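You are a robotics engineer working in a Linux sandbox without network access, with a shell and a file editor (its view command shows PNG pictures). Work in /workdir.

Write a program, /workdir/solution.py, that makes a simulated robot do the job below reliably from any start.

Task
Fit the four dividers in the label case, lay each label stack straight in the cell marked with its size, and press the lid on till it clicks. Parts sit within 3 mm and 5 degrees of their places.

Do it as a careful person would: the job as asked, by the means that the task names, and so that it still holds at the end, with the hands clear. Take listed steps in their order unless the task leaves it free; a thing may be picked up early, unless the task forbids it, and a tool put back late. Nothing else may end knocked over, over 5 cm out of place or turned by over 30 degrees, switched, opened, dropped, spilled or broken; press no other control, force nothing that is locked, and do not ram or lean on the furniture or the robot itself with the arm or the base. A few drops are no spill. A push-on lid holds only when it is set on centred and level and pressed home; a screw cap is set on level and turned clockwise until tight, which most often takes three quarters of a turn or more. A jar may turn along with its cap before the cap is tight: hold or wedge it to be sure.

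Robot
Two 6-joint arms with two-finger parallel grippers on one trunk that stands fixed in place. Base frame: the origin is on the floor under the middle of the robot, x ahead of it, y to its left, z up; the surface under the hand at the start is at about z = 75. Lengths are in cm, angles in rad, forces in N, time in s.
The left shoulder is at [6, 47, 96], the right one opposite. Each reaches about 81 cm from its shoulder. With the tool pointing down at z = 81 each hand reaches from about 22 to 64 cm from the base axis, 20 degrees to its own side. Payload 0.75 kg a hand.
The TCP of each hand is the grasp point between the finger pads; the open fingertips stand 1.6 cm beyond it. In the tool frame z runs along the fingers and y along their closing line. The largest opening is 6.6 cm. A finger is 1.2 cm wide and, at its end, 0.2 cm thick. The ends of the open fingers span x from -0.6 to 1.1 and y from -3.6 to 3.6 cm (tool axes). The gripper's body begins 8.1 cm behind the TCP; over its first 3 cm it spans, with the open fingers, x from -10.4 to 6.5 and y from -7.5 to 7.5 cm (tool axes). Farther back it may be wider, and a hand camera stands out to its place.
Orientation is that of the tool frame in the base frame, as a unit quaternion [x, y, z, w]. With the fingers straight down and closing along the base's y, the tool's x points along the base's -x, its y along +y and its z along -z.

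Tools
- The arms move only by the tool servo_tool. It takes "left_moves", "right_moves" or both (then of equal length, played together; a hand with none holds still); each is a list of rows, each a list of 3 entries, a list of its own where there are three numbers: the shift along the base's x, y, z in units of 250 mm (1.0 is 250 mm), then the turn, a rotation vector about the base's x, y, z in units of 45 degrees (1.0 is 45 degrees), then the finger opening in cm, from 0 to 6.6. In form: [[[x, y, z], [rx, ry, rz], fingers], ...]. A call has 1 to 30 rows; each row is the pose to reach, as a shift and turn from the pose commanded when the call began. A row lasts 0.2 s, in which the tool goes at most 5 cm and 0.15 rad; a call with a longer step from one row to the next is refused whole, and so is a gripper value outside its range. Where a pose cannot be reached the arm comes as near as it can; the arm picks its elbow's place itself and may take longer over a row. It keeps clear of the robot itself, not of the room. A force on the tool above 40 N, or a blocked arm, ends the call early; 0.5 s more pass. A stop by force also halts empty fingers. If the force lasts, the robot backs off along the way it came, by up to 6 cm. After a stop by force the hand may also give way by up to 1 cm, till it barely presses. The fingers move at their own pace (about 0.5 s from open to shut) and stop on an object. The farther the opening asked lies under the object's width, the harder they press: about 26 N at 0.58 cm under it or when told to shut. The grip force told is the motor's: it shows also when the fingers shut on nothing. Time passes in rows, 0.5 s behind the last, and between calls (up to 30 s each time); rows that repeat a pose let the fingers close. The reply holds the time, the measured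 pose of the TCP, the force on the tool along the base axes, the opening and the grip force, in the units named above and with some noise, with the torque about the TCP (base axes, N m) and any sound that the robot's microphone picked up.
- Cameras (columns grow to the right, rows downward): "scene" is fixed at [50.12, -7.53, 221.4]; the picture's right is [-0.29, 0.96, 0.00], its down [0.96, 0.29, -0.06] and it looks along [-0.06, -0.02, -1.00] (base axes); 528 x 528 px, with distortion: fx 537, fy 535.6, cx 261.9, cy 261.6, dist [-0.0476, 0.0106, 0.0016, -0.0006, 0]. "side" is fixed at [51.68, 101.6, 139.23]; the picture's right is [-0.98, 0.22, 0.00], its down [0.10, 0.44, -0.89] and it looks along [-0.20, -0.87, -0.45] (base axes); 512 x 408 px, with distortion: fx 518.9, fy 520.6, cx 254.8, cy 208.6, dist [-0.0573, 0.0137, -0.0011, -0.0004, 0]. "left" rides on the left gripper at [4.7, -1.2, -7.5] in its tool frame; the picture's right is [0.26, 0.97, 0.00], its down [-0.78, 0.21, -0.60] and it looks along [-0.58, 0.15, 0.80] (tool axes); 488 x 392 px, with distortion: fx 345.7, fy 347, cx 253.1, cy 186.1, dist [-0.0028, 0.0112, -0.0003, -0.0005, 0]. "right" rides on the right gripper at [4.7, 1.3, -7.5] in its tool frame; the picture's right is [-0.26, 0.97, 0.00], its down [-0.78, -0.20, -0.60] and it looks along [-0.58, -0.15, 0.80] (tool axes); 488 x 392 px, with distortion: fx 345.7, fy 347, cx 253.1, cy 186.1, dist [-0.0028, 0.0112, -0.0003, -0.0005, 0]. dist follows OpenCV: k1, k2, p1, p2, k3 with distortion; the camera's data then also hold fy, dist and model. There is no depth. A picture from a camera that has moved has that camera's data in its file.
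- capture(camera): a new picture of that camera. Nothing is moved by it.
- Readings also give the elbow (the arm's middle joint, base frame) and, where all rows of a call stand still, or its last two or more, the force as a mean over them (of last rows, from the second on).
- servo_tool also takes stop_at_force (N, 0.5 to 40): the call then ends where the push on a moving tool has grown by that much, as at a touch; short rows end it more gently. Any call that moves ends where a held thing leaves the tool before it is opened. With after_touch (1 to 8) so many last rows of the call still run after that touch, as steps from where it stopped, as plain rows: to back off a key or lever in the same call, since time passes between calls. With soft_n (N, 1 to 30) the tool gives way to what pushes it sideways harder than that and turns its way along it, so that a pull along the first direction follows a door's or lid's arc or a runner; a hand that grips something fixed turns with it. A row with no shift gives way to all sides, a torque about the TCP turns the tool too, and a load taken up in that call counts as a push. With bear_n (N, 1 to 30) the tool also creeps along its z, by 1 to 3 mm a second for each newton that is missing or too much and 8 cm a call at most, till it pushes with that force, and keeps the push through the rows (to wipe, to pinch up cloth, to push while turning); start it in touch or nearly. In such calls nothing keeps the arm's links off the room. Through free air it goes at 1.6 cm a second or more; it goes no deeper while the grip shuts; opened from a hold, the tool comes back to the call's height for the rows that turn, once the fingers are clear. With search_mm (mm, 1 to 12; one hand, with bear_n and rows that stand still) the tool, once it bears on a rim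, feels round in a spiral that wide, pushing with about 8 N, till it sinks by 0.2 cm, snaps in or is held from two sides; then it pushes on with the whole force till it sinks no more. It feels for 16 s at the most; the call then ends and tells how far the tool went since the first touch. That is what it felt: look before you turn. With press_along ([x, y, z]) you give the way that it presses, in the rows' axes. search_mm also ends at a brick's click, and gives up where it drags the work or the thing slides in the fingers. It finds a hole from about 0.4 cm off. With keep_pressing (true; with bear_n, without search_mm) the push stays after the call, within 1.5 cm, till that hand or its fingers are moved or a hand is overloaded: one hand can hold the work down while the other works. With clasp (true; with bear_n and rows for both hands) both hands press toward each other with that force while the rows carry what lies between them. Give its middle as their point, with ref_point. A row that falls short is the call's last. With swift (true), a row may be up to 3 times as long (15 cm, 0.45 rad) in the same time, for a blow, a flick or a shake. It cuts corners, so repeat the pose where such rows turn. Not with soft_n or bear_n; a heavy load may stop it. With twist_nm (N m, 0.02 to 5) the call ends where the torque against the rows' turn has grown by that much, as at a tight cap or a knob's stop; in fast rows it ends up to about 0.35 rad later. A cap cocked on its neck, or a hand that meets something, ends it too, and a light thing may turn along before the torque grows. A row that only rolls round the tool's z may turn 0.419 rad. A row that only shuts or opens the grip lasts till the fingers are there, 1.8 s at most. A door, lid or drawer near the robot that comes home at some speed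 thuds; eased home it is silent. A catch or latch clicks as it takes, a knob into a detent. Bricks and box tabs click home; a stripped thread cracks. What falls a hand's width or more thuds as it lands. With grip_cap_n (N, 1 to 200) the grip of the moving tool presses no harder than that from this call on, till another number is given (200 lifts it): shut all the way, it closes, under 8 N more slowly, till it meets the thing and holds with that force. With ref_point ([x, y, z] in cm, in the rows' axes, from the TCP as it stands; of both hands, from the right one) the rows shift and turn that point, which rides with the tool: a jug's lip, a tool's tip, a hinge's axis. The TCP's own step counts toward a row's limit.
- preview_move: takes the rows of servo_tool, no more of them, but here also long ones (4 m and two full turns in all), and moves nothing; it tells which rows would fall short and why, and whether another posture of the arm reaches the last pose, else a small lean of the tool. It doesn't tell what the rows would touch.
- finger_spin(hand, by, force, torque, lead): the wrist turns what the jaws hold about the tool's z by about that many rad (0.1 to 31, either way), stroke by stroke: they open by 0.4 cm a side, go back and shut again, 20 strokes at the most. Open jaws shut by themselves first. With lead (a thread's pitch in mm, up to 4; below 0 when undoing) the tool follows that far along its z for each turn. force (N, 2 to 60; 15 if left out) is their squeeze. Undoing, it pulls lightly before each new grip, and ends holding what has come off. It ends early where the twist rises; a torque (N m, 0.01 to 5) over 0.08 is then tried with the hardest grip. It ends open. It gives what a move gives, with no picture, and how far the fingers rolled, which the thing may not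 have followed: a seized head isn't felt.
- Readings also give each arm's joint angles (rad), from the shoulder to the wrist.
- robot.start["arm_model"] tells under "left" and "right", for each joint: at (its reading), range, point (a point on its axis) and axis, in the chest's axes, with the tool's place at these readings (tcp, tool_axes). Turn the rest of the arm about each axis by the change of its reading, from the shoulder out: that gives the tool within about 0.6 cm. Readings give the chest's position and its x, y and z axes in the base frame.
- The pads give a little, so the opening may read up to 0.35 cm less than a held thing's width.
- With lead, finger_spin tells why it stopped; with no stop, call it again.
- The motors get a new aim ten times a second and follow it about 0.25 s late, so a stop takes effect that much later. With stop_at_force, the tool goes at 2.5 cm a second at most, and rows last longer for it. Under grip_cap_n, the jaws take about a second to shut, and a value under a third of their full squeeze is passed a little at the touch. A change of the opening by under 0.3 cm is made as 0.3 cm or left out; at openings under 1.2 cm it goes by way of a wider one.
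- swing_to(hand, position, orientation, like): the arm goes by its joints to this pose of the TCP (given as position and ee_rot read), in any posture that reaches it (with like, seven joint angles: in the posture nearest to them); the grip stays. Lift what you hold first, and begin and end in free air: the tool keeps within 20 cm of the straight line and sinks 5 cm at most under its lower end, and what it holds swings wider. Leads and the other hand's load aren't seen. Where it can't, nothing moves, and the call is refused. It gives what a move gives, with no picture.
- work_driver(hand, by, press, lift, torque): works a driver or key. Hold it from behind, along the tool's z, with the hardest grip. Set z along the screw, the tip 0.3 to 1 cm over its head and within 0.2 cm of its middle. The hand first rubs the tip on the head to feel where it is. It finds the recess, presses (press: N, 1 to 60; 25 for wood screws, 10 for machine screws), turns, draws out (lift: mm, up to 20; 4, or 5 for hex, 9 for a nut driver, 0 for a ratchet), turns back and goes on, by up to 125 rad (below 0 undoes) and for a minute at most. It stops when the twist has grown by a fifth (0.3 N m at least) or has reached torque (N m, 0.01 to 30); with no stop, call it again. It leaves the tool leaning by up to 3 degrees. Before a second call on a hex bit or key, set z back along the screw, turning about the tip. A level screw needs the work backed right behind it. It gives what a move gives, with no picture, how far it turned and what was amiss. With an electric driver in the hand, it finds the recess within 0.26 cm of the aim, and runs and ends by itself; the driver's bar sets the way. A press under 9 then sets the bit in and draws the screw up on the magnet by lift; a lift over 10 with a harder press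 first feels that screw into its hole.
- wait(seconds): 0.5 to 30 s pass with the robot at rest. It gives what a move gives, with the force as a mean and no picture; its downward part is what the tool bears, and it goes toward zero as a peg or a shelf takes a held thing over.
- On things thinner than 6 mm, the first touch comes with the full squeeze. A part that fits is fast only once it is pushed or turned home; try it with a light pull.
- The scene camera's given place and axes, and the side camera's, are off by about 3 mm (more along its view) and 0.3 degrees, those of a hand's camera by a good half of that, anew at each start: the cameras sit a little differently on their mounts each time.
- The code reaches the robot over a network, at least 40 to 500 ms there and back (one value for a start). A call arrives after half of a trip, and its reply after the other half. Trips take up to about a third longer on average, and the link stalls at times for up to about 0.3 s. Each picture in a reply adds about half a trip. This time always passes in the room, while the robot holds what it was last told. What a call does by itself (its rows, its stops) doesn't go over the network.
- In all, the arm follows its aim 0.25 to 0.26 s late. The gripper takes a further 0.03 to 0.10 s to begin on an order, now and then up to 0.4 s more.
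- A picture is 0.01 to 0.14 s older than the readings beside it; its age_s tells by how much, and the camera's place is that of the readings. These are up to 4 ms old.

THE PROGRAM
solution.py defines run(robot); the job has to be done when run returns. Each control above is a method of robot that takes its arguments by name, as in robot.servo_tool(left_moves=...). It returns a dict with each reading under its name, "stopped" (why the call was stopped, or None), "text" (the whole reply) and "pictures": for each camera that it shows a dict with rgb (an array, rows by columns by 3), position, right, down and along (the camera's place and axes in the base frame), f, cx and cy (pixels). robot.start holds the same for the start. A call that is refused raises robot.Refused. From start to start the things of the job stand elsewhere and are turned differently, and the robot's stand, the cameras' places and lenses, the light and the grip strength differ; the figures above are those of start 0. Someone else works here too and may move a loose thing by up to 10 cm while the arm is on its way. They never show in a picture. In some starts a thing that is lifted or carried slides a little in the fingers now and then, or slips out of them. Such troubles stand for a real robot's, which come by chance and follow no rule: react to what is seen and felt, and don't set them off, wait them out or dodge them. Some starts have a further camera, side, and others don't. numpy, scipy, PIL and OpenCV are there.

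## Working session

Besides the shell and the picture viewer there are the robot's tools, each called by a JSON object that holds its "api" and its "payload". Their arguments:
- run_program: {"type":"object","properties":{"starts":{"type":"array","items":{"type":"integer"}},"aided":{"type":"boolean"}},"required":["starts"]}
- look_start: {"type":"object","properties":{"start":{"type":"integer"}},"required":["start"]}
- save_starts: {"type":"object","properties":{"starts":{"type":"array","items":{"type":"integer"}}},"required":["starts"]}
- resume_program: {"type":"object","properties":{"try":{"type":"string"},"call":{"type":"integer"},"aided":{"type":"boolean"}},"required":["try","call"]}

Start 0 reads:
time: 0.0
left_position: [33.02, 12.32, 102.64]
left_ee_rot: [0.002, 1.0, 0.006, -0.006]
left_force: [0.3, 0.5, 0.4]
left_wrist_torque: [0.0, -0.01, -0.03]
left_finger_gap: 6.59
left_grip_force: 0.0
left_joint angles: [0.908, 0.291, 0.0, 1.293, 0.003, 1.574, 0.904]
left_elbow: [14.82, 35.71, 122.99]
right_position: [38.62, -15.65, 96.1]
right_ee_rot: [-0.002, 1.0, -0.005, -0.006]
right_force: [0.6, 0.6, -0.6]
right_wrist_torque: [-0.03, -0.01, 0.0]
right_finger_gap: 6.59
right_grip_force: 0.1
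right_joint angles: [0.766, 0.361, 0.0, 1.408, 0.002, 1.389, 0.761]
right_elbow: [17.6, -35.8, 121.99]
chest position: [-0.01, -0.01, 96.0]
chest axes: [[1.0, 0.0, 0.0], [0.0, 1.0, 0.0], [0.0, 0.0, 1.0]]
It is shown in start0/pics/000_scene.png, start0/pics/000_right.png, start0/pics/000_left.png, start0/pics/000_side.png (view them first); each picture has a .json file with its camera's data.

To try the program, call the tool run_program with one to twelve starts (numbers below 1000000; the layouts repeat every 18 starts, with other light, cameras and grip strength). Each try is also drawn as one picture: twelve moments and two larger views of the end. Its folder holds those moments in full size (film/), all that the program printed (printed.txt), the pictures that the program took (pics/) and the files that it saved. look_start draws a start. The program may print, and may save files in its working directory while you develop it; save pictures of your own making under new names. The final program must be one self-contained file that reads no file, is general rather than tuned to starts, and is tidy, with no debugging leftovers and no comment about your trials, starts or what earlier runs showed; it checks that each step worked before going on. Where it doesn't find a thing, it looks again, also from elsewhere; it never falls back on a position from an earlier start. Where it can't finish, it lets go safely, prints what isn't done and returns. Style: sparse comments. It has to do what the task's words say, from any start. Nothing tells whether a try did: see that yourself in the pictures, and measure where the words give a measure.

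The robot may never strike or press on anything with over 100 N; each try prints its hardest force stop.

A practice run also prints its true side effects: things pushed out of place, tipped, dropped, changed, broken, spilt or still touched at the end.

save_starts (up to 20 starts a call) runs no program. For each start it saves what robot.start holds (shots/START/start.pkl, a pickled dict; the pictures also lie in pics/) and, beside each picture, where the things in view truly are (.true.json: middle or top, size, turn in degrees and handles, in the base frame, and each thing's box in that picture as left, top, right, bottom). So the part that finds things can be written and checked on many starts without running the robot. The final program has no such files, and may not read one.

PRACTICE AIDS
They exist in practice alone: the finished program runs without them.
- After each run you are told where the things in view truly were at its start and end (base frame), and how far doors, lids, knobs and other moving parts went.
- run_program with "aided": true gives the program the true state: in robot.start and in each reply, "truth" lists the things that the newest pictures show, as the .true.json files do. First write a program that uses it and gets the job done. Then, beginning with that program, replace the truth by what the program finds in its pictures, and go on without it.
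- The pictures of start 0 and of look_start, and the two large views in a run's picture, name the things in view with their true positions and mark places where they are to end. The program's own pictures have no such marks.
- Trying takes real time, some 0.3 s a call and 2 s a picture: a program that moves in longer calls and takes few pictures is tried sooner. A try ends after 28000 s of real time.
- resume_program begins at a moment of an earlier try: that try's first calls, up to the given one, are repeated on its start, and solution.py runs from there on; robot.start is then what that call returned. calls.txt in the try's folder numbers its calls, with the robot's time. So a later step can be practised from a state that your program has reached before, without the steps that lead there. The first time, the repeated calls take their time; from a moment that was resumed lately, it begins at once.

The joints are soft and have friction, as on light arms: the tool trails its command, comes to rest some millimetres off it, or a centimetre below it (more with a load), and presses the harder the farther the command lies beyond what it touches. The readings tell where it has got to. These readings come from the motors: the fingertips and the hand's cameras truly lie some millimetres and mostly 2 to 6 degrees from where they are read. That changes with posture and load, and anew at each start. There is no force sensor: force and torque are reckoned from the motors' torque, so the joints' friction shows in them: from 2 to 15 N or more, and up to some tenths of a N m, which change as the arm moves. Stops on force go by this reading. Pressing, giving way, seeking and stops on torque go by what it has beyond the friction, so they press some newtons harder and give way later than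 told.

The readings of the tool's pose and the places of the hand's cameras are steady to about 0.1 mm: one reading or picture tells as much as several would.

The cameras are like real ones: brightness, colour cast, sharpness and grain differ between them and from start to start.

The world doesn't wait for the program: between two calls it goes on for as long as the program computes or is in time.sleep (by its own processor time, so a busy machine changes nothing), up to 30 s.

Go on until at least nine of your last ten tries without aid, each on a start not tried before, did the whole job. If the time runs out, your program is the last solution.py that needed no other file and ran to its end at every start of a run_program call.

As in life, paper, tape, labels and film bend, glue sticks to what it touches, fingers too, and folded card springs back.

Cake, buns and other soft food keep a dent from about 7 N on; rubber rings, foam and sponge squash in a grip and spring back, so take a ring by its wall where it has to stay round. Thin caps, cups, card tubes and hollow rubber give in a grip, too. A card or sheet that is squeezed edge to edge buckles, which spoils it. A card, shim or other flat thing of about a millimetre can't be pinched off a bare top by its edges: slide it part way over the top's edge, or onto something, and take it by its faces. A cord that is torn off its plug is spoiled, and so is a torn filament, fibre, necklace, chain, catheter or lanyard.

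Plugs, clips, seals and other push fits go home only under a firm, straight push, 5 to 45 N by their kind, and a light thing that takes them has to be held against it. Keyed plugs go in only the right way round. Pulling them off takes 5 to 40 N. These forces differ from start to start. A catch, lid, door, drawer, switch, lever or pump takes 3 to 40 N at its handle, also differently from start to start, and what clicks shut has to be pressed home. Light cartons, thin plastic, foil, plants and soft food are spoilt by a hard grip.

```bash
cd /workdir; ls -laR . | head -50; for f in start0/pics/*.json; do echo $f; cat $f; echo; done; nproc; free -g; python3 -c "import cv2, scipy, numpy; print(cv2.__version__, scipy.__version__, numpy.__version__)"; pip list 2>/dev/null
```

```text
.:
total 16
drwxr-xr-x  4 agent agent 4096 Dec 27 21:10 .
drwxr-xr-x 22 root  root  4096 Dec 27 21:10 ..
drwxr-xr-x  2 agent agent 4096 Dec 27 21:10 pics
drwxr-xr-x  3 agent agent 4096 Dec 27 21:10 start0

./pics:
total 8
drwxr-xr-x 2 agent agent 4096 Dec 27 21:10 .
drwxr-xr-x 4 agent agent 4096 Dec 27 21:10 ..

./start0:
total 12
drwxr-xr-x 3 agent agent 4096 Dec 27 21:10 .
drwxr-xr-x 4 agent agent 4096 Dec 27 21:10 ..
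drwxr-xr-x 2 agent agent 4096 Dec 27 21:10 pics

./start0/pics:
total 1360
drwxr-xr-x 2 agent agent   4096 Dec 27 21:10 .
drwxr-xr-x 3 agent agent   4096 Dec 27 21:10 ..
-rw-r--r-- 1 agent agent    275 Jan  1  1970 000_left.json
-rw-r--r-- 1 agent agent 305788 Jan  1  1970 000_left.png
-rw-r--r-- 1 agent agent    275 Jan  1  1970 000_right.json
-rw-r--r-- 1 agent agent 326532 Jan  1  1970 000_right.png
-rw-r--r-- 1 agent agent    274 Jan  1  1970 000_scene.json
-rw-r--r-- 1 agent agent 416008 Jan  1  1970 000_scene.png
-rw-r--r-- 1 agent agent    276 Jan  1  1970 000_side.json
-rw-r--r-- 1 agent agent 313906 Jan  1  1970 000_side.png
start0/pics/000_left.json
{"position": [28.44, 10.94, 110.18], "right": [-0.2531, 0.9673, 0.0148], "down": [0.7835, 0.196, 0.5896], "along": [0.5675, 0.1608, -0.8076], "f": 345.7, "cx": 253.1, "cy": 186.1, "fy": 347.0, "dist": [-0.0028, 0.0112, -0.0003, -0.0005, 0], "model": "radial", "age_s": 0.098}
start0/pics/000_right.json
{"position": [33.94, -14.25, 103.69], "right": [0.2522, 0.9675, -0.014], "down": [0.784, -0.1958, 0.589], "along": [0.5672, -0.1596, -0.808], "f": 345.7, "cx": 253.1, "cy": 186.1, "fy": 347.0, "dist": [-0.0028, 0.0112, -0.0003, -0.0005, 0], "model": "radial", "age_s": 0.095}
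start0/pics/000_scene.json
{"position": [50.12, -7.53, 221.4], "right": [-0.2876, 0.9578, 0.0], "down": [0.9562, 0.2871, -0.0575], "along": [-0.0551, -0.0165, -0.9983], "f": 537.0, "cx": 261.9, "cy": 261.6, "fy": 535.6, "dist": [-0.0476, 0.0106, 0.0016, -0.0006, 0], "model": "radial", "age_s": 0.095}
start0/pics/000_side.json
{"position": [51.68, 101.6, 139.23], "right": [-0.9752, 0.2213, 0.0], "down": [0.0997, 0.4392, -0.8928], "along": [-0.1976, -0.8707, -0.4504], "f": 518.9, "cx": 254.8, "cy": 208.6, "fy": 520.6, "dist": [-0.0573, 0.0137, -0.0011, -0.0004, 0], "model": "radial", "age_s": 0.116}
2
               total        used        free      shared  buff/cache   available
Mem:               3           0           3           0           0           3
Swap:              0           0           0
4.12.0 1.16.1 2.3.5
```

View /workdir/start0/pics/000_scene.png

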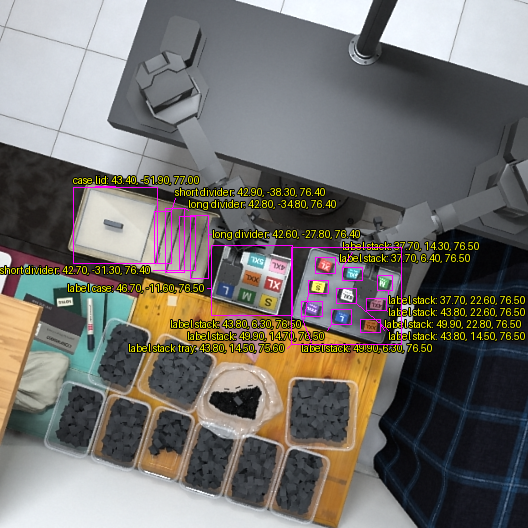

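View /workdir/start0/pics/000_right.png

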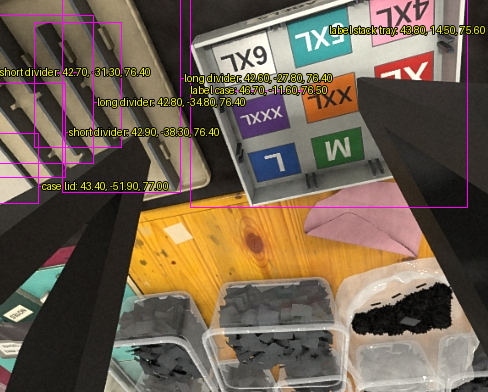

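View /workdir/start0/pics/000_left.png

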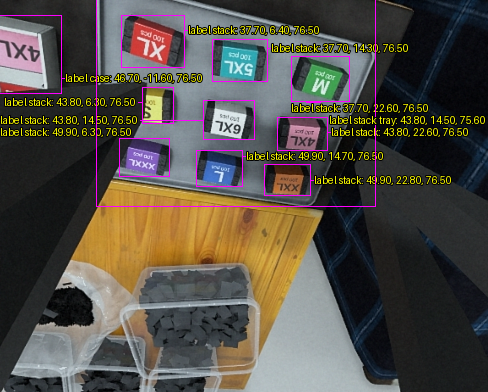

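View /workdir/start0/pics/000_side.png

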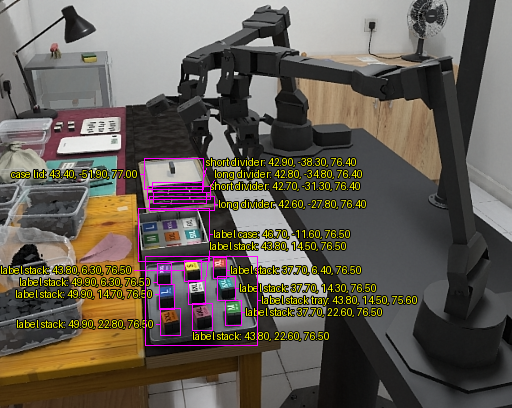

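{"api": "save_starts", "payload": {"starts": [0,1,2,3,4,5,6,7,8,9,10,11,12,13,14,15,16,17]}}

```text
shots/0: start.pkl, pics/000_scene.true.json, pics/000_right.true.json, pics/000_left.true.json, pics/000_side.true.json
shots/1: start.pkl, pics/000_scene.true.json, pics/000_right.true.json, pics/000_left.true.json, pics/000_side.true.json
shots/2: start.pkl, pics/000_scene.true.json, pics/000_right.true.json, pics/000_left.true.json, pics/000_side.true.json
shots/3: start.pkl, pics/000_scene.true.json, pics/000_right.true.json, pics/000_left.true.json, pics/000_side.true.json
shots/4: start.pkl, pics/000_scene.true.json, pics/000_right.true.json, pics/000_left.true.json, pics/000_side.true.json
shots/5: start.pkl, pics/000_scene.true.json, pics/000_right.true.json, pics/000_left.true.json, pics/000_side.true.json
shots/6: start.pkl, pics/000_scene.true.json, pics/000_right.true.json, pics/000_left.true.json, pics/000_side.true.json
shots/7: start.pkl, pics/000_scene.true.json, pics/000_right.true.json, pics/000_left.true.json, pics/000_side.true.json
shots/8: start.pkl, pics/000_scene.true.json, pics/000_right.true.json, pics/000_left.true.json, pics/000_side.true.json
shots/9: start.pkl, pics/000_scene.true.json, pics/000_right.true.json, pics/000_left.true.json, pics/000_side.true.json
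shots/10: start.pkl, pics/000_scene.true.json, pics/000_right.true.json, pics/000_left.true.json, pics/000_side.true.json
shots/11: start.pkl, pics/000_scene.true.json, pics/000_right.true.json, pics/000_left.true.json, pics/000_side.true.json
shots/12: start.pkl, pics/000_scene.true.json, pics/000_right.true.json, pics/000_left.true.json, pics/000_side.true.json
shots/13: start.pkl, pics/000_scene.true.json, pics/000_right.true.json, pics/000_left.true.json, pics/000_side.true.json
shots/14: start.pkl, pics/000_scene.true.json, pics/000_right.true.json, pics/000_left.true.json, pics/000_side.true.json
shots/15: start.pkl, pics/000_scene.true.json, pics/000_right.true.json, pics/000_left.true.json, pics/000_side.true.json
shots/16: start.pkl, pics/000_scene.true.json, pics/000_right.true.json, pics/000_left.true.json, pics/000_side.true.json
shots/17: start.pkl, pics/000_scene.true.json, pics/000_right.true.json, pics/000_left.true.json, pics/000_side.true.json
```

```bash
cd /workdir; ls shots/0 shots/0/pics; cat shots/0/pics/000_scene.true.json; echo; python3 -c "
import pickle
d=pickle.load(open('shots/0/start.pkl','rb'))
for k,v in d.items():
    if k=='pictures':
        for c,p in v.items(): print(c,{kk:(vv if kk!='rgb' else vv.shape) for kk,vv in p.items()})
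    else: print(k,':',v)
"
```

```text
shots/0:
pics
start.pkl

shots/0/pics:
000_left.json
000_left.png
000_left.true.json
000_right.json
000_right.png
000_right.true.json
000_scene.json
000_scene.png
000_scene.true.json
000_side.json
000_side.png
000_side.true.json
{"time_s": 0.0, "things": [{"name": "label case", "centre": [46.7, -11.6, 76.5], "size": [18.6, 15.6, 3.0], "yaw": -89.0, "tilt": 0, "foot_top_z": [75.0, 78.0], "box": [211, 245, 292, 315]}, {"name": "long divider", "centre": [42.6, -27.8, 76.4], "size": [17.9, 0.3, 2.0], "yaw": 2.0, "tilt": 0, "foot_top_z": [75.4, 77.4], "box": [190, 215, 208, 278]}, {"name": "short divider", "centre": [42.7, -31.3, 76.4], "size": [14.9, 0.3, 2.0], "yaw": 2.0, "tilt": 0, "foot_top_z": [75.4, 77.4], "box": [179, 216, 195, 270]}, {"name": "long divider", "centre": [42.8, -34.8, 76.4], "size": [17.9, 0.3, 2.0], "yaw": 2.0, "tilt": 0, "foot_top_z": [75.4, 77.4], "box": [165, 208, 184, 272]}, {"name": "short divider", "centre": [42.9, -38.3, 76.4], "size": [14.9, 0.3, 2.0], "yaw": 2.0, "tilt": 0, "foot_top_z": [75.4, 77.4], "box": [154, 211, 171, 263]}, {"name": "label stack", "centre": [43.8, 6.3, 76.5], "size": [4.8, 2.7, 2.3], "yaw": -86.0, "tilt": 0, "foot_top_z": [75.4, 77.7], "box": [308, 280, 328, 293]}, {"name": "label stack", "centre": [37.7, 22.6, 76.5], "size": [4.8, 2.7, 2.3], "yaw": -93.0, "tilt": 0, "foot_top_z": [75.4, 77.7], "box": [377, 275, 392, 290]}, {"name": "label stack", "centre": [49.9, 14.7, 76.5], "size": [4.8, 2.7, 2.3], "yaw": -92.0, "tilt": 0, "foot_top_z": [75.4, 77.7], "box": [331, 309, 351, 324]}, {"name": "label stack", "centre": [37.7, 6.4, 76.5], "size": [4.8, 2.7, 2.3], "yaw": -96.0, "tilt": 0, "foot_top_z": [75.4, 77.7], "box": [315, 257, 335, 273]}, {"name": "label stack", "centre": [49.9,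 22.8, 76.5], "size": [4.8, 2.7, 2.3], "yaw": -83.0, "tilt": 0, "foot_top_z": [75.4, 77.7], "box": [360, 319, 380, 332]}, {"name": "label stack", "centre": [49.9, 6.3, 76.5], "size": [4.8, 2.7, 2.3], "yaw": -94.0, "tilt": 0, "foot_top_z": [75.4, 77.7], "box": [301, 301, 322, 316]}, {"name": "label stack", "centre": [43.8, 22.6, 76.5], "size": [4.8, 2.7, 2.3], "yaw": -83.0, "tilt": 0, "foot_top_z": [75.4, 77.7], "box": [366, 298, 386, 310]}, {"name": "label stack", "centre": [37.7, 14.3, 76.5], "size": [4.8, 2.7, 2.3], "yaw": -85.0, "tilt": 0, "foot_top_z": [75.4, 77.7], "box": [342, 267, 362, 280]}, {"name": "label stack", "centre": [43.8, 14.5, 76.5], "size": [4.8, 2.7, 2.3], "yaw": -90.0, "tilt": 0, "foot_top_z": [75.4, 77.7], "box": [336, 288, 356, 303]}, {"name": "case lid", "centre": [43.4, -51.9, 77.0], "size": [19.3, 16.3, 3.3], "yaw": -88.0, "tilt": 0, "foot_top_z": [75.4, 78.7], "box": [73, 187, 157, 263]}, {"name": "label stack tray", "centre": [43.8, 14.5, 75.6], "size": [26.0, 20.0, 1.2], "yaw": -90.0, "tilt": 0, "foot_top_z": [75.0, 76.2], "box": [291, 247, 401, 344]}]}
stopped : None
text : time: 0.0
left_position: [33.02, 12.32, 102.64]
left_ee_rot: [0.002, 1.0, 0.006, -0.006]
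left_force: [0.3, 0.5, 0.4]
left_wrist_torque: [0.0, -0.01, -0.03]
left_finger_gap: 6.59
left_grip_force: 0.0
left_joint angles: [0.908, 0.291, 0.0, 1.293, 0.003, 1.574, 0.904]
left_elbow: [14.82, 35.71, 122.99]
right_position: [38.62, -15.65, 96.1]
right_ee_rot: [-0.002, 1.0, -0.005, -0.006]
right_force: [0.6, 0.6, -0.6]
right_wrist_torque: [-0.03, -0.01, 0.0]
right_finger_gap: 6.59
right_grip_force: 0.1
right_joint angles: [0.766, 0.361, 0.0, 1.408, 0.002, 1.389, 0.761]
right_elbow: [17.6, -35.8, 121.99]
chest position: [-0.01, -0.01, 96.0]
chest axes: [[1.0, 0.0, 0.0], [0.0, 1.0, 0.0], [0.0, 0.0, 1.0]]
time : 0.0
left_position : [33.02, 12.32, 102.64]
left_ee_rot : [0.002, 1.0, 0.006, -0.006]
left_force : [0.3, 0.5, 0.4]
left_wrist_torque : [0.0, -0.01, -0.03]
left_finger_gap : 6.59
left_grip_force : 0.0
left_joint angles : [0.908, 0.291, 0.0, 1.293, 0.003, 1.574, 0.904]
left_elbow : [14.82, 35.71, 122.99]
right_position : [38.62, -15.65, 96.1]
right_ee_rot : [-0.002, 1.0, -0.005, -0.006]
right_force : [0.6, 0.6, -0.6]
right_wrist_torque : [-0.03, -0.01, 0.0]
right_finger_gap : 6.59
right_grip_force : 0.1
right_joint angles : [0.766, 0.361, 0.0, 1.408, 0.002, 1.389, 0.761]
right_elbow : [17.6, -35.8, 121.99]
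chest position : [-0.01, -0.01, 96.0]
chest axes : [[1.0, 0.0, 0.0], [0.0, 1.0, 0.0], [0.0, 0.0, 1.0]]
scene {'position': array([ 50.12,  -7.53, 221.4 ]), 'right': array([-0.2876,  0.9578,  0.    ]), 'down': array([ 0.9562,  0.2871, -0.0575]), 'along': array([-0.0551, -0.0165, -0.9983]), 'f': 537.0, 'cx': 261.9, 'cy': 261.6, 'fy': 535.6, 'dist': array([-0.0476,  0.0106,  0.0016, -0.0006,  0.    ]), 'model': 'radial', 'age_s': 0.095, 'rgb': (528, 528, 3)}
right {'position': array([ 33.94, -14.25, 103.69]), 'right': array([ 0.2522,  0.9675, -0.014 ]), 'down': array([ 0.784 , -0.1958,  0.589 ]), 'along': array([ 0.5672, -0.1596, -0.808 ]), 'f': 345.7, 'cx': 253.1, 'cy': 186.1, 'fy': 347.0, 'dist': array([-0.0028,  0.0112, -0.0003, -0.0005,  0.    ]), 'model': 'radial', 'age_s': 0.095, 'rgb': (392, 488, 3)}
left {'position': array([ 28.44,  10.94, 110.18]), 'right': array([-0.2531,  0.9673,  0.0148]), 'down': array([0.7835, 0.196 , 0.5896]), 'along': array([ 0.5675,  0.1608, -0.8076]), 'f': 345.7, 'cx': 253.1, 'cy': 186.1, 'fy': 347.0, 'dist': array([-0.0028,  0.0112, -0.0003, -0.0005,  0.    ]), 'model': 'radial', 'age_s': 0.098, 'rgb': (392, 488, 3)}
side {'position': array([ 51.68, 101.6 , 139.23]), 'right': array([-0.9752,  0.2213,  0.    ]), 'down': array([ 0.0997,  0.4392, -0.8928]), 'along': array([-0.1976, -0.8707, -0.4504]), 'f': 518.9, 'cx': 254.8, 'cy': 208.6, 'fy': 520.6, 'dist': array([-0.0573,  0.0137, -0.0011, -0.0004,  0.    ]), 'model': 'radial', 'age_s': 0.116, 'rgb': (408, 512, 3)}
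arm_model : {'left': {'at': [0.90792, 0.29095, 0.0, 1.29399, 0.00279, 1.57394, 0.90373], 'range': [[-3.05433, 3.05433], [-1.81514, 1.22173], [0.0, 0.0], [0.03491, 3.10669], [-3.05433, 3.05433], [-1.8326, 2.19911], [-3.05433, 3.05433]], 'point': [[6.0, 47.0, -4.8], [6.0, 47.0, 0.0], [6.0, 47.0, 0.0], [14.81, 35.72, 27.03], [27.11, 19.96, 26.75], [33.27, 12.07, 26.61], [33.13, 12.2, 16.13]], 'axis': [[0.0, 0.0, -1.0], [0.7883, 0.6153, 0.0], [0.0, 0.0, 0.0], [0.7883, 0.6153, 0.0], [-0.6153, 0.7882, 0.0141], [0.7882, 0.6154, -0.0027], [0.0128, -0.0119, 0.9998]], 'slides': [False, False, False, False, False, False, False], 'tcp': [33.02, 12.31, 6.64], 'tool_axes': [[-0.9999, 0.0033, 0.012], [0.0034, 0.9999, 0.0119], [-0.012, 0.0119, -0.9999]]}, 'right': {'at': [0.76568, 0.36076, 0.0, 1.40778, 0.00105, 1.38998, 0.76114], 'range': [[-3.05433, 3.05433], [-1.81514, 1.22173], [0.0, 0.0], [0.03491, 3.10669], [-3.05433, 3.05433], [-1.8326, 2.19911], [-3.05433, 3.05433]], 'point': [[6.0, -47.0, -4.81], [6.0, -47.0, 0.0], [6.0, -47.0, 0.0], [17.65, -35.8, 25.97], [31.79, -22.21, 22.04], [38.85, -15.41, 20.07], [38.72, -15.53, 9.6]], 'axis': [[0.0, 0.0, 1.0], [-0.6931, 0.7209, 0.0], [0.0, 0.0, 0.0], [-0.6931, 0.7209, 0.0], [0.7068, 0.6795, -0.1965], [-0.6929, 0.721, 0.001], [-0.013, -0.0111, -0.9999]], 'slides': [False, False, False, False, False, False, False], 'tcp': [38.6, -15.64, 0.1], 'tool_axes': [[-0.9999, -0.0036, 0.0122], [-0.0037, 0.9999, -0.011], [-0.0122, -0.0111, -0.9999]]}}
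```

```bash
cd /workdir; mkdir -p viz; python3 -c "
import pickle, json, numpy as np, cv2
ims=[]
for s in range(18):
    d=pickle.load(open(f'shots/{s}/start.pkl','rb'))
    t=json.load(open(f'shots/{s}/pics/000_scene.true.json'))
    print(s, list(d['pictures']), d['left_position'], d['right_position'], d['pictures']['scene']['position'], d['pictures']['scene']['f'], d['pictures']['scene']['rgb'].shape, d['pictures']['left']['f'], d['pictures']['left']['rgb'].shape)
    for th in t['things']:
        if th['name']!='label stack': print('    ',th['name'],th['centre'],th['size'],th['yaw'],th['foot_top_z'])
    print('    stacks', sorted(set(tuple(th['size']) for th in t['things'] if th['name']=='label stack')), sum(th['name']=='label stack' for th in t['things']))
    im=d['pictures']['scene']['rgb']
    ims.append(cv2.resize(im,(528,528)))
for k in range(3):
    g=np.vstack([np.hstack(ims[k*6+r*3:k*6+r*3+3]) for r in range(2)])
    cv2.imwrite(f'viz/scenes{k}.png',g[:,:,::-1])
"
```

```text
0 ['scene', 'right', 'left', 'side'] [33.02, 12.32, 102.64] [38.62, -15.65, 96.1] [ 50.12  -7.53 221.4 ] 537.0 (528, 528, 3) 345.7 (392, 488, 3)
     label case [46.7, -11.6, 76.5] [18.6, 15.6, 3.0] -89.0 [75.0, 78.0]
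     long divider [42.6, -27.8, 76.4] [17.9, 0.3, 2.0] 2.0 [75.4, 77.4]
     short divider [42.7, -31.3, 76.4] [14.9, 0.3, 2.0] 2.0 [75.4, 77.4]
     long divider [42.8, -34.8, 76.4] [17.9, 0.3, 2.0] 2.0 [75.4, 77.4]
     short divider [42.9, -38.3, 76.4] [14.9, 0.3, 2.0] 2.0 [75.4, 77.4]
     case lid [43.4, -51.9, 77.0] [19.3, 16.3, 3.3] -88.0 [75.4, 78.7]
     label stack tray [43.8, 14.5, 75.6] [26.0, 20.0, 1.2] -90.0 [75.0, 76.2]
    stacks [(4.8, 2.7, 2.3)] 9
1 ['scene', 'right', 'left', 'side'] [30.59, 17.8, 106.65] [34.58, -6.72, 96.05] [ 61.41 -21.08 182.02] 473.7 (528, 528, 3) 345.7 (392, 488, 3)
     label case [42.0, -5.1, 76.5] [18.6, 15.6, 3.0] -89.0 [75.0, 78.0]
     long divider [40.5, -21.4, 76.4] [17.9, 0.3, 2.0] -1.0 [75.4, 77.4]
     short divider [40.4, -24.9, 76.4] [14.9, 0.3, 2.0] -1.0 [75.4, 77.4]
     long divider [40.4, -28.4, 76.4] [17.9, 0.3, 2.0] -1.0 [75.4, 77.4]
     short divider [40.3, -31.9, 76.4] [14.9, 0.3, 2.0] -1.0 [75.4, 77.4]
     case lid [40.1, -45.5, 77.0] [19.3, 16.3, 3.3] -91.0 [75.4, 78.7]Traceback (most recent call last):
  File "<string>", line 9, in <module>
    if th['name']!='label stack': print('    ',th['name'],th['centre'],th['size'],th['yaw'],th['foot_top_z'])
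                                                                       ~~^^^^^^^^
KeyError: 'size'
```

```bash
cd /workdir; mkdir -p viz; python3 -c "
import pickle, json, numpy as np, cv2
ims=[]
for s in range(18):
    d=pickle.load(open(f'shots/{s}/start.pkl','rb'))
    t=json.load(open(f'shots/{s}/pics/000_scene.true.json'))
    print(s, list(d['pictures']), d['left_position'], d['right_position'], d['pictures']['scene']['position'], d['pictures']['scene']['f'], d['pictures']['scene']['rgb'].shape, d['pictures']['left']['f'], d['pictures']['left']['rgb'].shape)
    for th in t['things']:
        if 'size' not in th: print('   ', th)
        elif th['name']!='label stack' and 'divider' not in th['name']: print('    ',th['name'],th['centre'],th['size'],th['yaw'],th['foot_top_z'])
    print('    div', [(th['name'][0],th['centre'][:2],th['yaw']) for th in t['things'] if 'divider' in th['name'] and 'size' in th])
    print('    stacks', sorted(set(tuple(th.get('size',())) for th in t['things'] if th['name']=='label stack')), sum(th['name']=='label stack' for th in t['things']))
    im=d['pictures']['scene']['rgb']
    ims.append(cv2.resize(im,(528,528)))
for k in range(3):
    g=np.vstack([np.hstack(ims[k*6+r*3:k*6+r*3+3]) for r in range(2)])
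    cv2.imwrite(f'viz/scenes{k}.png',g[:,:,::-1])
"
```

```text
0 ['scene', 'right', 'left', 'side'] [33.02, 12.32, 102.64] [38.62, -15.65, 96.1] [ 50.12  -7.53 221.4 ] 537.0 (528, 528, 3) 345.7 (392, 488, 3)
     label case [46.7, -11.6, 76.5] [18.6, 15.6, 3.0] -89.0 [75.0, 78.0]
     case lid [43.4, -51.9, 77.0] [19.3, 16.3, 3.3] -88.0 [75.4, 78.7]
     label stack tray [43.8, 14.5, 75.6] [26.0, 20.0, 1.2] -90.0 [75.0, 76.2]
    div [('l', [42.6, -27.8], 2.0), ('s', [42.7, -31.3], 2.0), ('l', [42.8, -34.8], 2.0), ('s', [42.9, -38.3], 2.0)]
    stacks [(4.8, 2.7, 2.3)] 9
1 ['scene', 'right', 'left', 'side'] [30.59, 17.8, 106.65] [34.58, -6.72, 96.05] [ 61.41 -21.08 182.02] 473.7 (528, 528, 3) 345.7 (392, 488, 3)
     label case [42.0, -5.1, 76.5] [18.6, 15.6, 3.0] -89.0 [75.0, 78.0]
     case lid [40.1, -45.5, 77.0] [19.3, 16.3, 3.3] -91.0 [75.4, 78.7]
    {'name': 'pink rag', 'centre': [57.0, -4.3, 75.2], 'corners': [[63.6, 0.8, 75.4], [54.6, 1.5, 75.0], [51.7, -6.2, 75.0], [56.8, -11.4, 75.4]], 'top_z': 76.0, 'own_corners': [[53.3, 0.8, 75.0], [52.9, -9.4, 75.1], [56.8, -11.4, 75.4], [63.6, 0.8, 75.4]], 'lies_open': 0.75, 'box': [283, 339, 349, 382]}
    div [('l', [40.5, -21.4], -1.0), ('s', [40.4, -24.9], -1.0), ('l', [40.4, -28.4], -1.0), ('s', [40.3, -31.9], -1.0)]
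    stacks [(4.8, 2.7, 2.3)] 9
2 ['scene', 'right', 'left', 'side'] [37.2, 18.92, 102.81] [26.26, -12.02, 107.83] [ 45.53 -18.17 185.8 ] 466.3 (528, 528, 3) 345.7 (392, 488, 3)
     label case [36.3, -11.4, 76.5] [18.6, 15.6, 3.0] -91.0 [75.0, 78.0]
     case lid [35.2, -51.3, 77.0] [19.3, 16.3, 3.3] -86.0 [75.4, 78.7]
     label stack tray [35.3, 13.7, 75.6] [26.0, 20.0, 1.2] -92.0 [75.0, 76.2]
    div [('l', [33.3, -27.2], 4.0), ('s', [33.6, -30.7], 4.0), ('l', [33.9, -34.2], 4.0), ('s', [34.2, -37.7], 4.0)]
    stacks [(4.8, 2.7, 2.3)] 9
3 ['scene', 'right', 'left', 'side'] [27.54, 8.7, 106.92] [35.86, -21.34, 102.0] [ 33.66 -43.89 186.57] 434.4 (528, 528, 3) 345.7 (392, 488, 3)
     label case [43.6, -15.9, 76.5] [18.6, 15.6, 3.0] -96.0 [75.0, 78.0]
     case lid [43.8, -56.2, 77.0] [19.3, 16.3, 3.3] -90.0 [75.4, 78.7]
     label stack tray [42.5, 9.5, 75.6] [26.0, 20.0, 1.2] -87.0 [75.0, 76.2]
    div [('l', [43.8, -32.1], 0.0), ('s', [43.8, -35.6], 0.0), ('l', [43.8, -39.1], 0.0), ('s', [43.8, -42.6], 0.0)]
    stacks [(4.8, 2.7, 2.3)] 9
4 ['scene', 'right', 'left', 'side'] [39.68, 12.61, 96.08] [32.35, -14.17, 103.78] [ 51.23  -8.23 186.88] 391.8 (528, 528, 3) 345.7 (392, 488, 3)
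     label case [52.3, -11.8, 76.5] [18.6, 15.6, 3.0] -94.0 [75.0, 78.0]
     case lid [50.4, -50.9, 77.0] [19.3, 16.3, 3.3] -91.0 [75.4, 78.7]
     label stack tray [48.5, 14.0, 75.6] [26.0, 20.0, 1.2] -87.0 [75.0, 76.2]
    div [('l', [50.7, -26.8], -1.0), ('s', [50.7, -30.3], -1.0), ('l', [50.6, -33.8], -1.0), ('s', [50.6, -37.3], -1.0)]
    stacks [(4.8, 2.7, 2.3)] 9
5 ['scene', 'right', 'left', 'side'] [34.41, 23.74, 107.86] [27.33, -9.27, 107.05] [ 48.2   -3.57 186.3 ] 425.1 (528, 528, 3) 345.7 (392, 488, 3)
     label case [50.5, -6.0, 76.5] [18.6, 15.6, 3.0] -90.0 [75.0, 78.0]
     case lid [50.9, -44.7, 77.0] [19.3, 16.3, 3.3] -91.0 [75.4, 78.7]
     label stack tray [50.6, 18.7, 75.6] [26.0, 20.0, 1.2] -92.0 [75.0, 76.2]
    div [('l', [51.2, -20.6], -1.0), ('s', [51.2, -24.1], -1.0), ('l', [51.1, -27.6], -1.0), ('s', [51.1, -31.1], -1.0)]
    stacks [(4.8, 2.7, 2.3)] 9
6 ['scene', 'right', 'left', 'side'] [43.74, 32.04, 100.19] [28.78, -2.42, 104.29] [ 46.48 -10.21 187.52] 431.2 (528, 528, 3) 345.7 (392, 488, 3)
     label case [41.8, -1.1, 76.5] [18.6, 15.6, 3.0] -91.0 [75.0, 78.0]
     case lid [45.1, -41.2, 77.0] [19.3, 16.3, 3.3] -93.0 [75.4, 78.7]
     label stack tray [43.6, 24.2, 75.6] [26.0, 20.0, 1.2] -95.0 [75.0, 76.2]
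    div [('l', [46.5, -17.1], -3.0), ('s', [46.3, -20.6], -3.0), ('l', [46.1, -24.1], -3.0), ('s', [45.9, -27.6], -3.0)]
    stacks [(4.8, 2.7, 2.3)] 9
7 ['scene', 'right', 'left', 'side'] [32.82, 12.95, 105.73] [30.45, -17.86, 108.07] [ 53.71  -5.73 185.56] 385.4 (528, 528, 3) 345.7 (392, 488, 3)
     label case [50.5, -15.3, 76.5] [18.6, 15.6, 3.0] -86.0 [75.0, 78.0]
     case lid [49.6, -54.9, 77.0] [19.3, 16.3, 3.3] -89.0 [75.4, 78.7]
     label stack tray [48.8, 9.5, 75.6] [26.0, 20.0, 1.2] -90.0 [75.0, 76.2]
    div [('l', [49.1, -30.8], 1.0), ('s', [49.2, -34.3], 1.0), ('l', [49.3, -37.8], 1.0), ('s', [49.3, -41.3], 1.0)]
    stacks [(4.8, 2.7, 2.3)] 9
8 ['scene', 'right', 'left', 'side'] [43.22, 31.35, 103.98] [27.0, -10.25, 106.68] [ 53.49  -9.09 184.51] 437.2 (528, 528, 3) 345.7 (392, 488, 3)
     label case [42.8, -6.0, 76.5] [18.6, 15.6, 3.0] -88.0 [75.0, 78.0]
     case lid [38.4, -45.7, 77.0] [19.3, 16.3, 3.3] -93.0 [75.4, 78.7]
     label stack tray [39.0, 19.0, 75.6] [26.0, 20.0, 1.2] -93.0 [75.0, 76.2]
    div [('l', [39.5, -21.7], -3.0), ('s', [39.4, -25.2], -3.0), ('l', [39.2, -28.7], -3.0), ('s', [39.0, -32.2], -3.0)]
    stacks [(4.8, 2.7, 2.3)] 9
9 ['scene', 'right', 'left', 'side'] [28.28, 5.73, 108.71] [33.99, -24.33, 107.58] [ 47.37 -23.02 225.13] 577.6 (528, 528, 3) 345.7 (392, 488, 3)
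     label case [48.1, -23.0, 76.5] [18.6, 15.6, 3.0] -88.0 [75.0, 78.0]
     case lid [44.5, -62.4, 77.0] [19.3, 16.3, 3.3] -92.0 [75.4, 78.7]
     label stack tray [42.3, 4.6, 75.6] [26.0, 20.0, 1.2] -88.0 [75.0, 76.2]
    div [('l', [45.5, -38.3], -2.0), ('s', [45.3, -41.8], -2.0), ('l', [45.2, -45.3], -2.0), ('s', [45.1, -48.8], -2.0)]
    stacks [(4.8, 2.7, 2.3)] 9
10 ['scene', 'right', 'left', 'side'] [32.53, 13.63, 103.7] [37.7, -17.71, 98.53] [ 32.28 -32.3  189.13] 421.5 (528, 528, 3) 345.7 (392, 488, 3)
     label case [45.4, -16.1, 76.5] [18.6, 15.6, 3.0] -89.0 [75.0, 78.0]
     case lid [45.6, -56.1, 77.0] [19.3, 16.3, 3.3] -91.0 [75.4, 78.7]
     label stack tray [41.7, 10.0, 75.6] [26.0, 20.0, 1.2] -90.0 [75.0, 76.2]
    div [('l', [46.1, -32.0], -1.0), ('s', [46.1, -35.5], -1.0), ('l', [46.0, -39.0], -1.0), ('s', [45.9, -42.5], -1.0)]
    stacks [(4.8, 2.7, 2.3)] 9
11 ['scene', 'right', 'left', 'side'] [33.16, 12.01, 99.85] [33.63, -10.65, 102.76] [ 59.48 -47.16 181.73] 396.3 (528, 528, 3) 345.7 (392, 488, 3)
     label case [50.0, -11.8, 76.5] [18.6, 15.6, 3.0] -96.0 [75.0, 78.0]
     case lid [49.9, -52.4, 77.0] [19.3, 16.3, 3.3] -89.0 [75.4, 78.7]
     label stack tray [50.0, 13.9, 75.6] [26.0, 20.0, 1.2] -94.0 [75.0, 76.2]
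    div [('l', [49.4, -28.3], 1.0), ('s', [49.5, -31.8], 1.0), ('l', [49.6, -35.3], 1.0), ('s', [49.6, -38.8], 1.0)]
    stacks [(4.8, 2.7, 2.3)] 9
12 ['scene', 'right', 'left', 'side'] [32.24, 14.39, 103.51] [32.85, -12.92, 104.68] [ 66.31 -33.91 215.97] 601.6 (528, 528, 3) 345.7 (392, 488, 3)
     label case [41.6, -11.7, 76.5] [18.6, 15.6, 3.0] -88.0 [75.0, 78.0]
     case lid [39.8, -51.3, 77.0] [19.3, 16.3, 3.3] -89.0 [75.4, 78.7]
     label stack tray [40.3, 13.1, 75.6] [26.0, 20.0, 1.2] -89.0 [75.0, 76.2]
    div [('l', [39.5, -27.2], 1.0), ('s', [39.6, -30.7], 1.0), ('l', [39.6, -34.2], 1.0), ('s', [39.6, -37.7], 1.0)]
    stacks [(4.8, 2.7, 2.3)] 9
13 ['scene', 'right', 'left', 'side'] [33.77, 24.49, 103.69] [34.23, -8.26, 101.94] [  1.08 -24.77 185.19] 422.9 (528, 528, 3) 345.7 (392, 488, 3)
     label case [37.9, -6.8, 76.5] [18.6, 15.6, 3.0] -96.0 [75.0, 78.0]
     case lid [38.4, -47.1, 77.0] [19.3, 16.3, 3.3] -88.0 [75.4, 78.7]
     label stack tray [37.1, 20.0, 75.6] [26.0, 20.0, 1.2] -89.0 [75.0, 76.2]
    div [('l', [37.6, -23.0], 2.0), ('s', [37.7, -26.5], 2.0), ('l', [37.8, -30.0], 2.0), ('s', [37.9, -33.5], 2.0)]
    stacks [(4.8, 2.7, 2.3)] 9
14 ['scene', 'right', 'left', 'side'] [36.43, 20.48, 102.49] [26.75, -10.81, 107.24] [ 72.2  -33.8  181.24] 438.4 (528, 528, 3) 345.7 (392, 488, 3)
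     label case [52.0, -10.1, 76.5] [18.6, 15.6, 3.0] -88.0 [75.0, 78.0]
     case lid [49.5, -51.3, 77.0] [19.3, 16.3, 3.3] -85.0 [75.4, 78.7]
     label stack tray [48.5, 14.5, 75.6] [26.0, 20.0, 1.2] -94.0 [75.0, 76.2]
    div [('l', [47.4, -27.3], 5.0), ('s', [47.7, -30.8], 5.0), ('l', [48.0, -34.3], 5.0), ('s', [48.3, -37.8], 5.0)]
    stacks [(4.8, 2.7, 2.3)] 9
15 ['scene', 'right', 'left', 'side'] [32.45, 32.76, 108.05] [35.19, -0.31, 95.9] [  8.89  18.3  183.81] 509.6 (528, 528, 3) 345.7 (392, 488, 3)
     label case [32.2, -1.0, 76.5] [18.6, 15.6, 3.0] -91.0 [75.0, 78.0]
     case lid [36.0, -40.2, 77.0] [19.3, 16.3, 3.3] -88.0 [75.4, 78.7]
    {'name': 'pink rag', 'centre': [52.0, 0.7, 75.2], 'corners': [[58.6, 5.8, 75.4], [49.6, 6.5, 75.0], [46.7, -1.2, 75.0], [51.8, -6.4, 75.4]], 'top_z': 76.0, 'own_corners': [[48.3, 5.8, 75.0], [47.9, -4.4, 75.1], [51.8, -6.4, 75.4], [58.6, 5.8, 75.4]], 'lies_open': 0.75, 'box': [143, 172, 207, 218]}
    div [('l', [35.4, -16.1], 2.0), ('s', [35.5, -19.6], 2.0), ('l', [35.6, -23.1], 2.0), ('s', [35.7, -26.6], 2.0)]
    stacks [(4.8, 2.7, 2.3)] 9
16 ['scene', 'right', 'left', 'side'] [26.17, 12.29, 108.95] [31.37, -16.21, 107.57] [ 33.59  -7.21 185.42] 412.1 (528, 528, 3) 345.7 (392, 488, 3)
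     label case [53.3, -11.3, 76.5] [18.6, 15.6, 3.0] -91.0 [75.0, 78.0]
     case lid [52.7, -50.3, 77.0] [19.3, 16.3, 3.3] -90.0 [75.4, 78.7]
     label stack tray [55.8, 14.3, 75.6] [26.0, 20.0, 1.2] -95.0 [75.0, 76.2]
    div [('l', [52.7, -26.2], 0.0), ('s', [52.7, -29.7], 0.0), ('l', [52.7, -33.2], 0.0), ('s', [52.7, -36.7], 0.0)]
    stacks [(4.8, 2.7, 2.3)] 9
17 ['scene', 'right', 'left', 'side'] [34.67, 6.14, 96.07] [40.34, -34.45, 104.54] [ 53.17 -52.83 184.93] 385.4 (528, 528, 3) 345.7 (392, 488, 3)
     label case [45.5, -21.4, 76.5] [18.6, 15.6, 3.0] -93.0 [75.0, 78.0]
     case lid [43.3, -62.1, 77.0] [19.3, 16.3, 3.3] -97.0 [75.4, 78.7]
     label stack tray [44.5, 4.8, 75.6] [26.0, 20.0, 1.2] -94.0 [75.0, 76.2]
    div [('l', [46.3, -38.2], -7.0), ('s', [45.8, -41.7], -7.0), ('l', [45.4, -45.2], -7.0), ('s', [45.0, -48.6], -7.0)]
    stacks [(4.8, 2.7, 2.3)] 9
```

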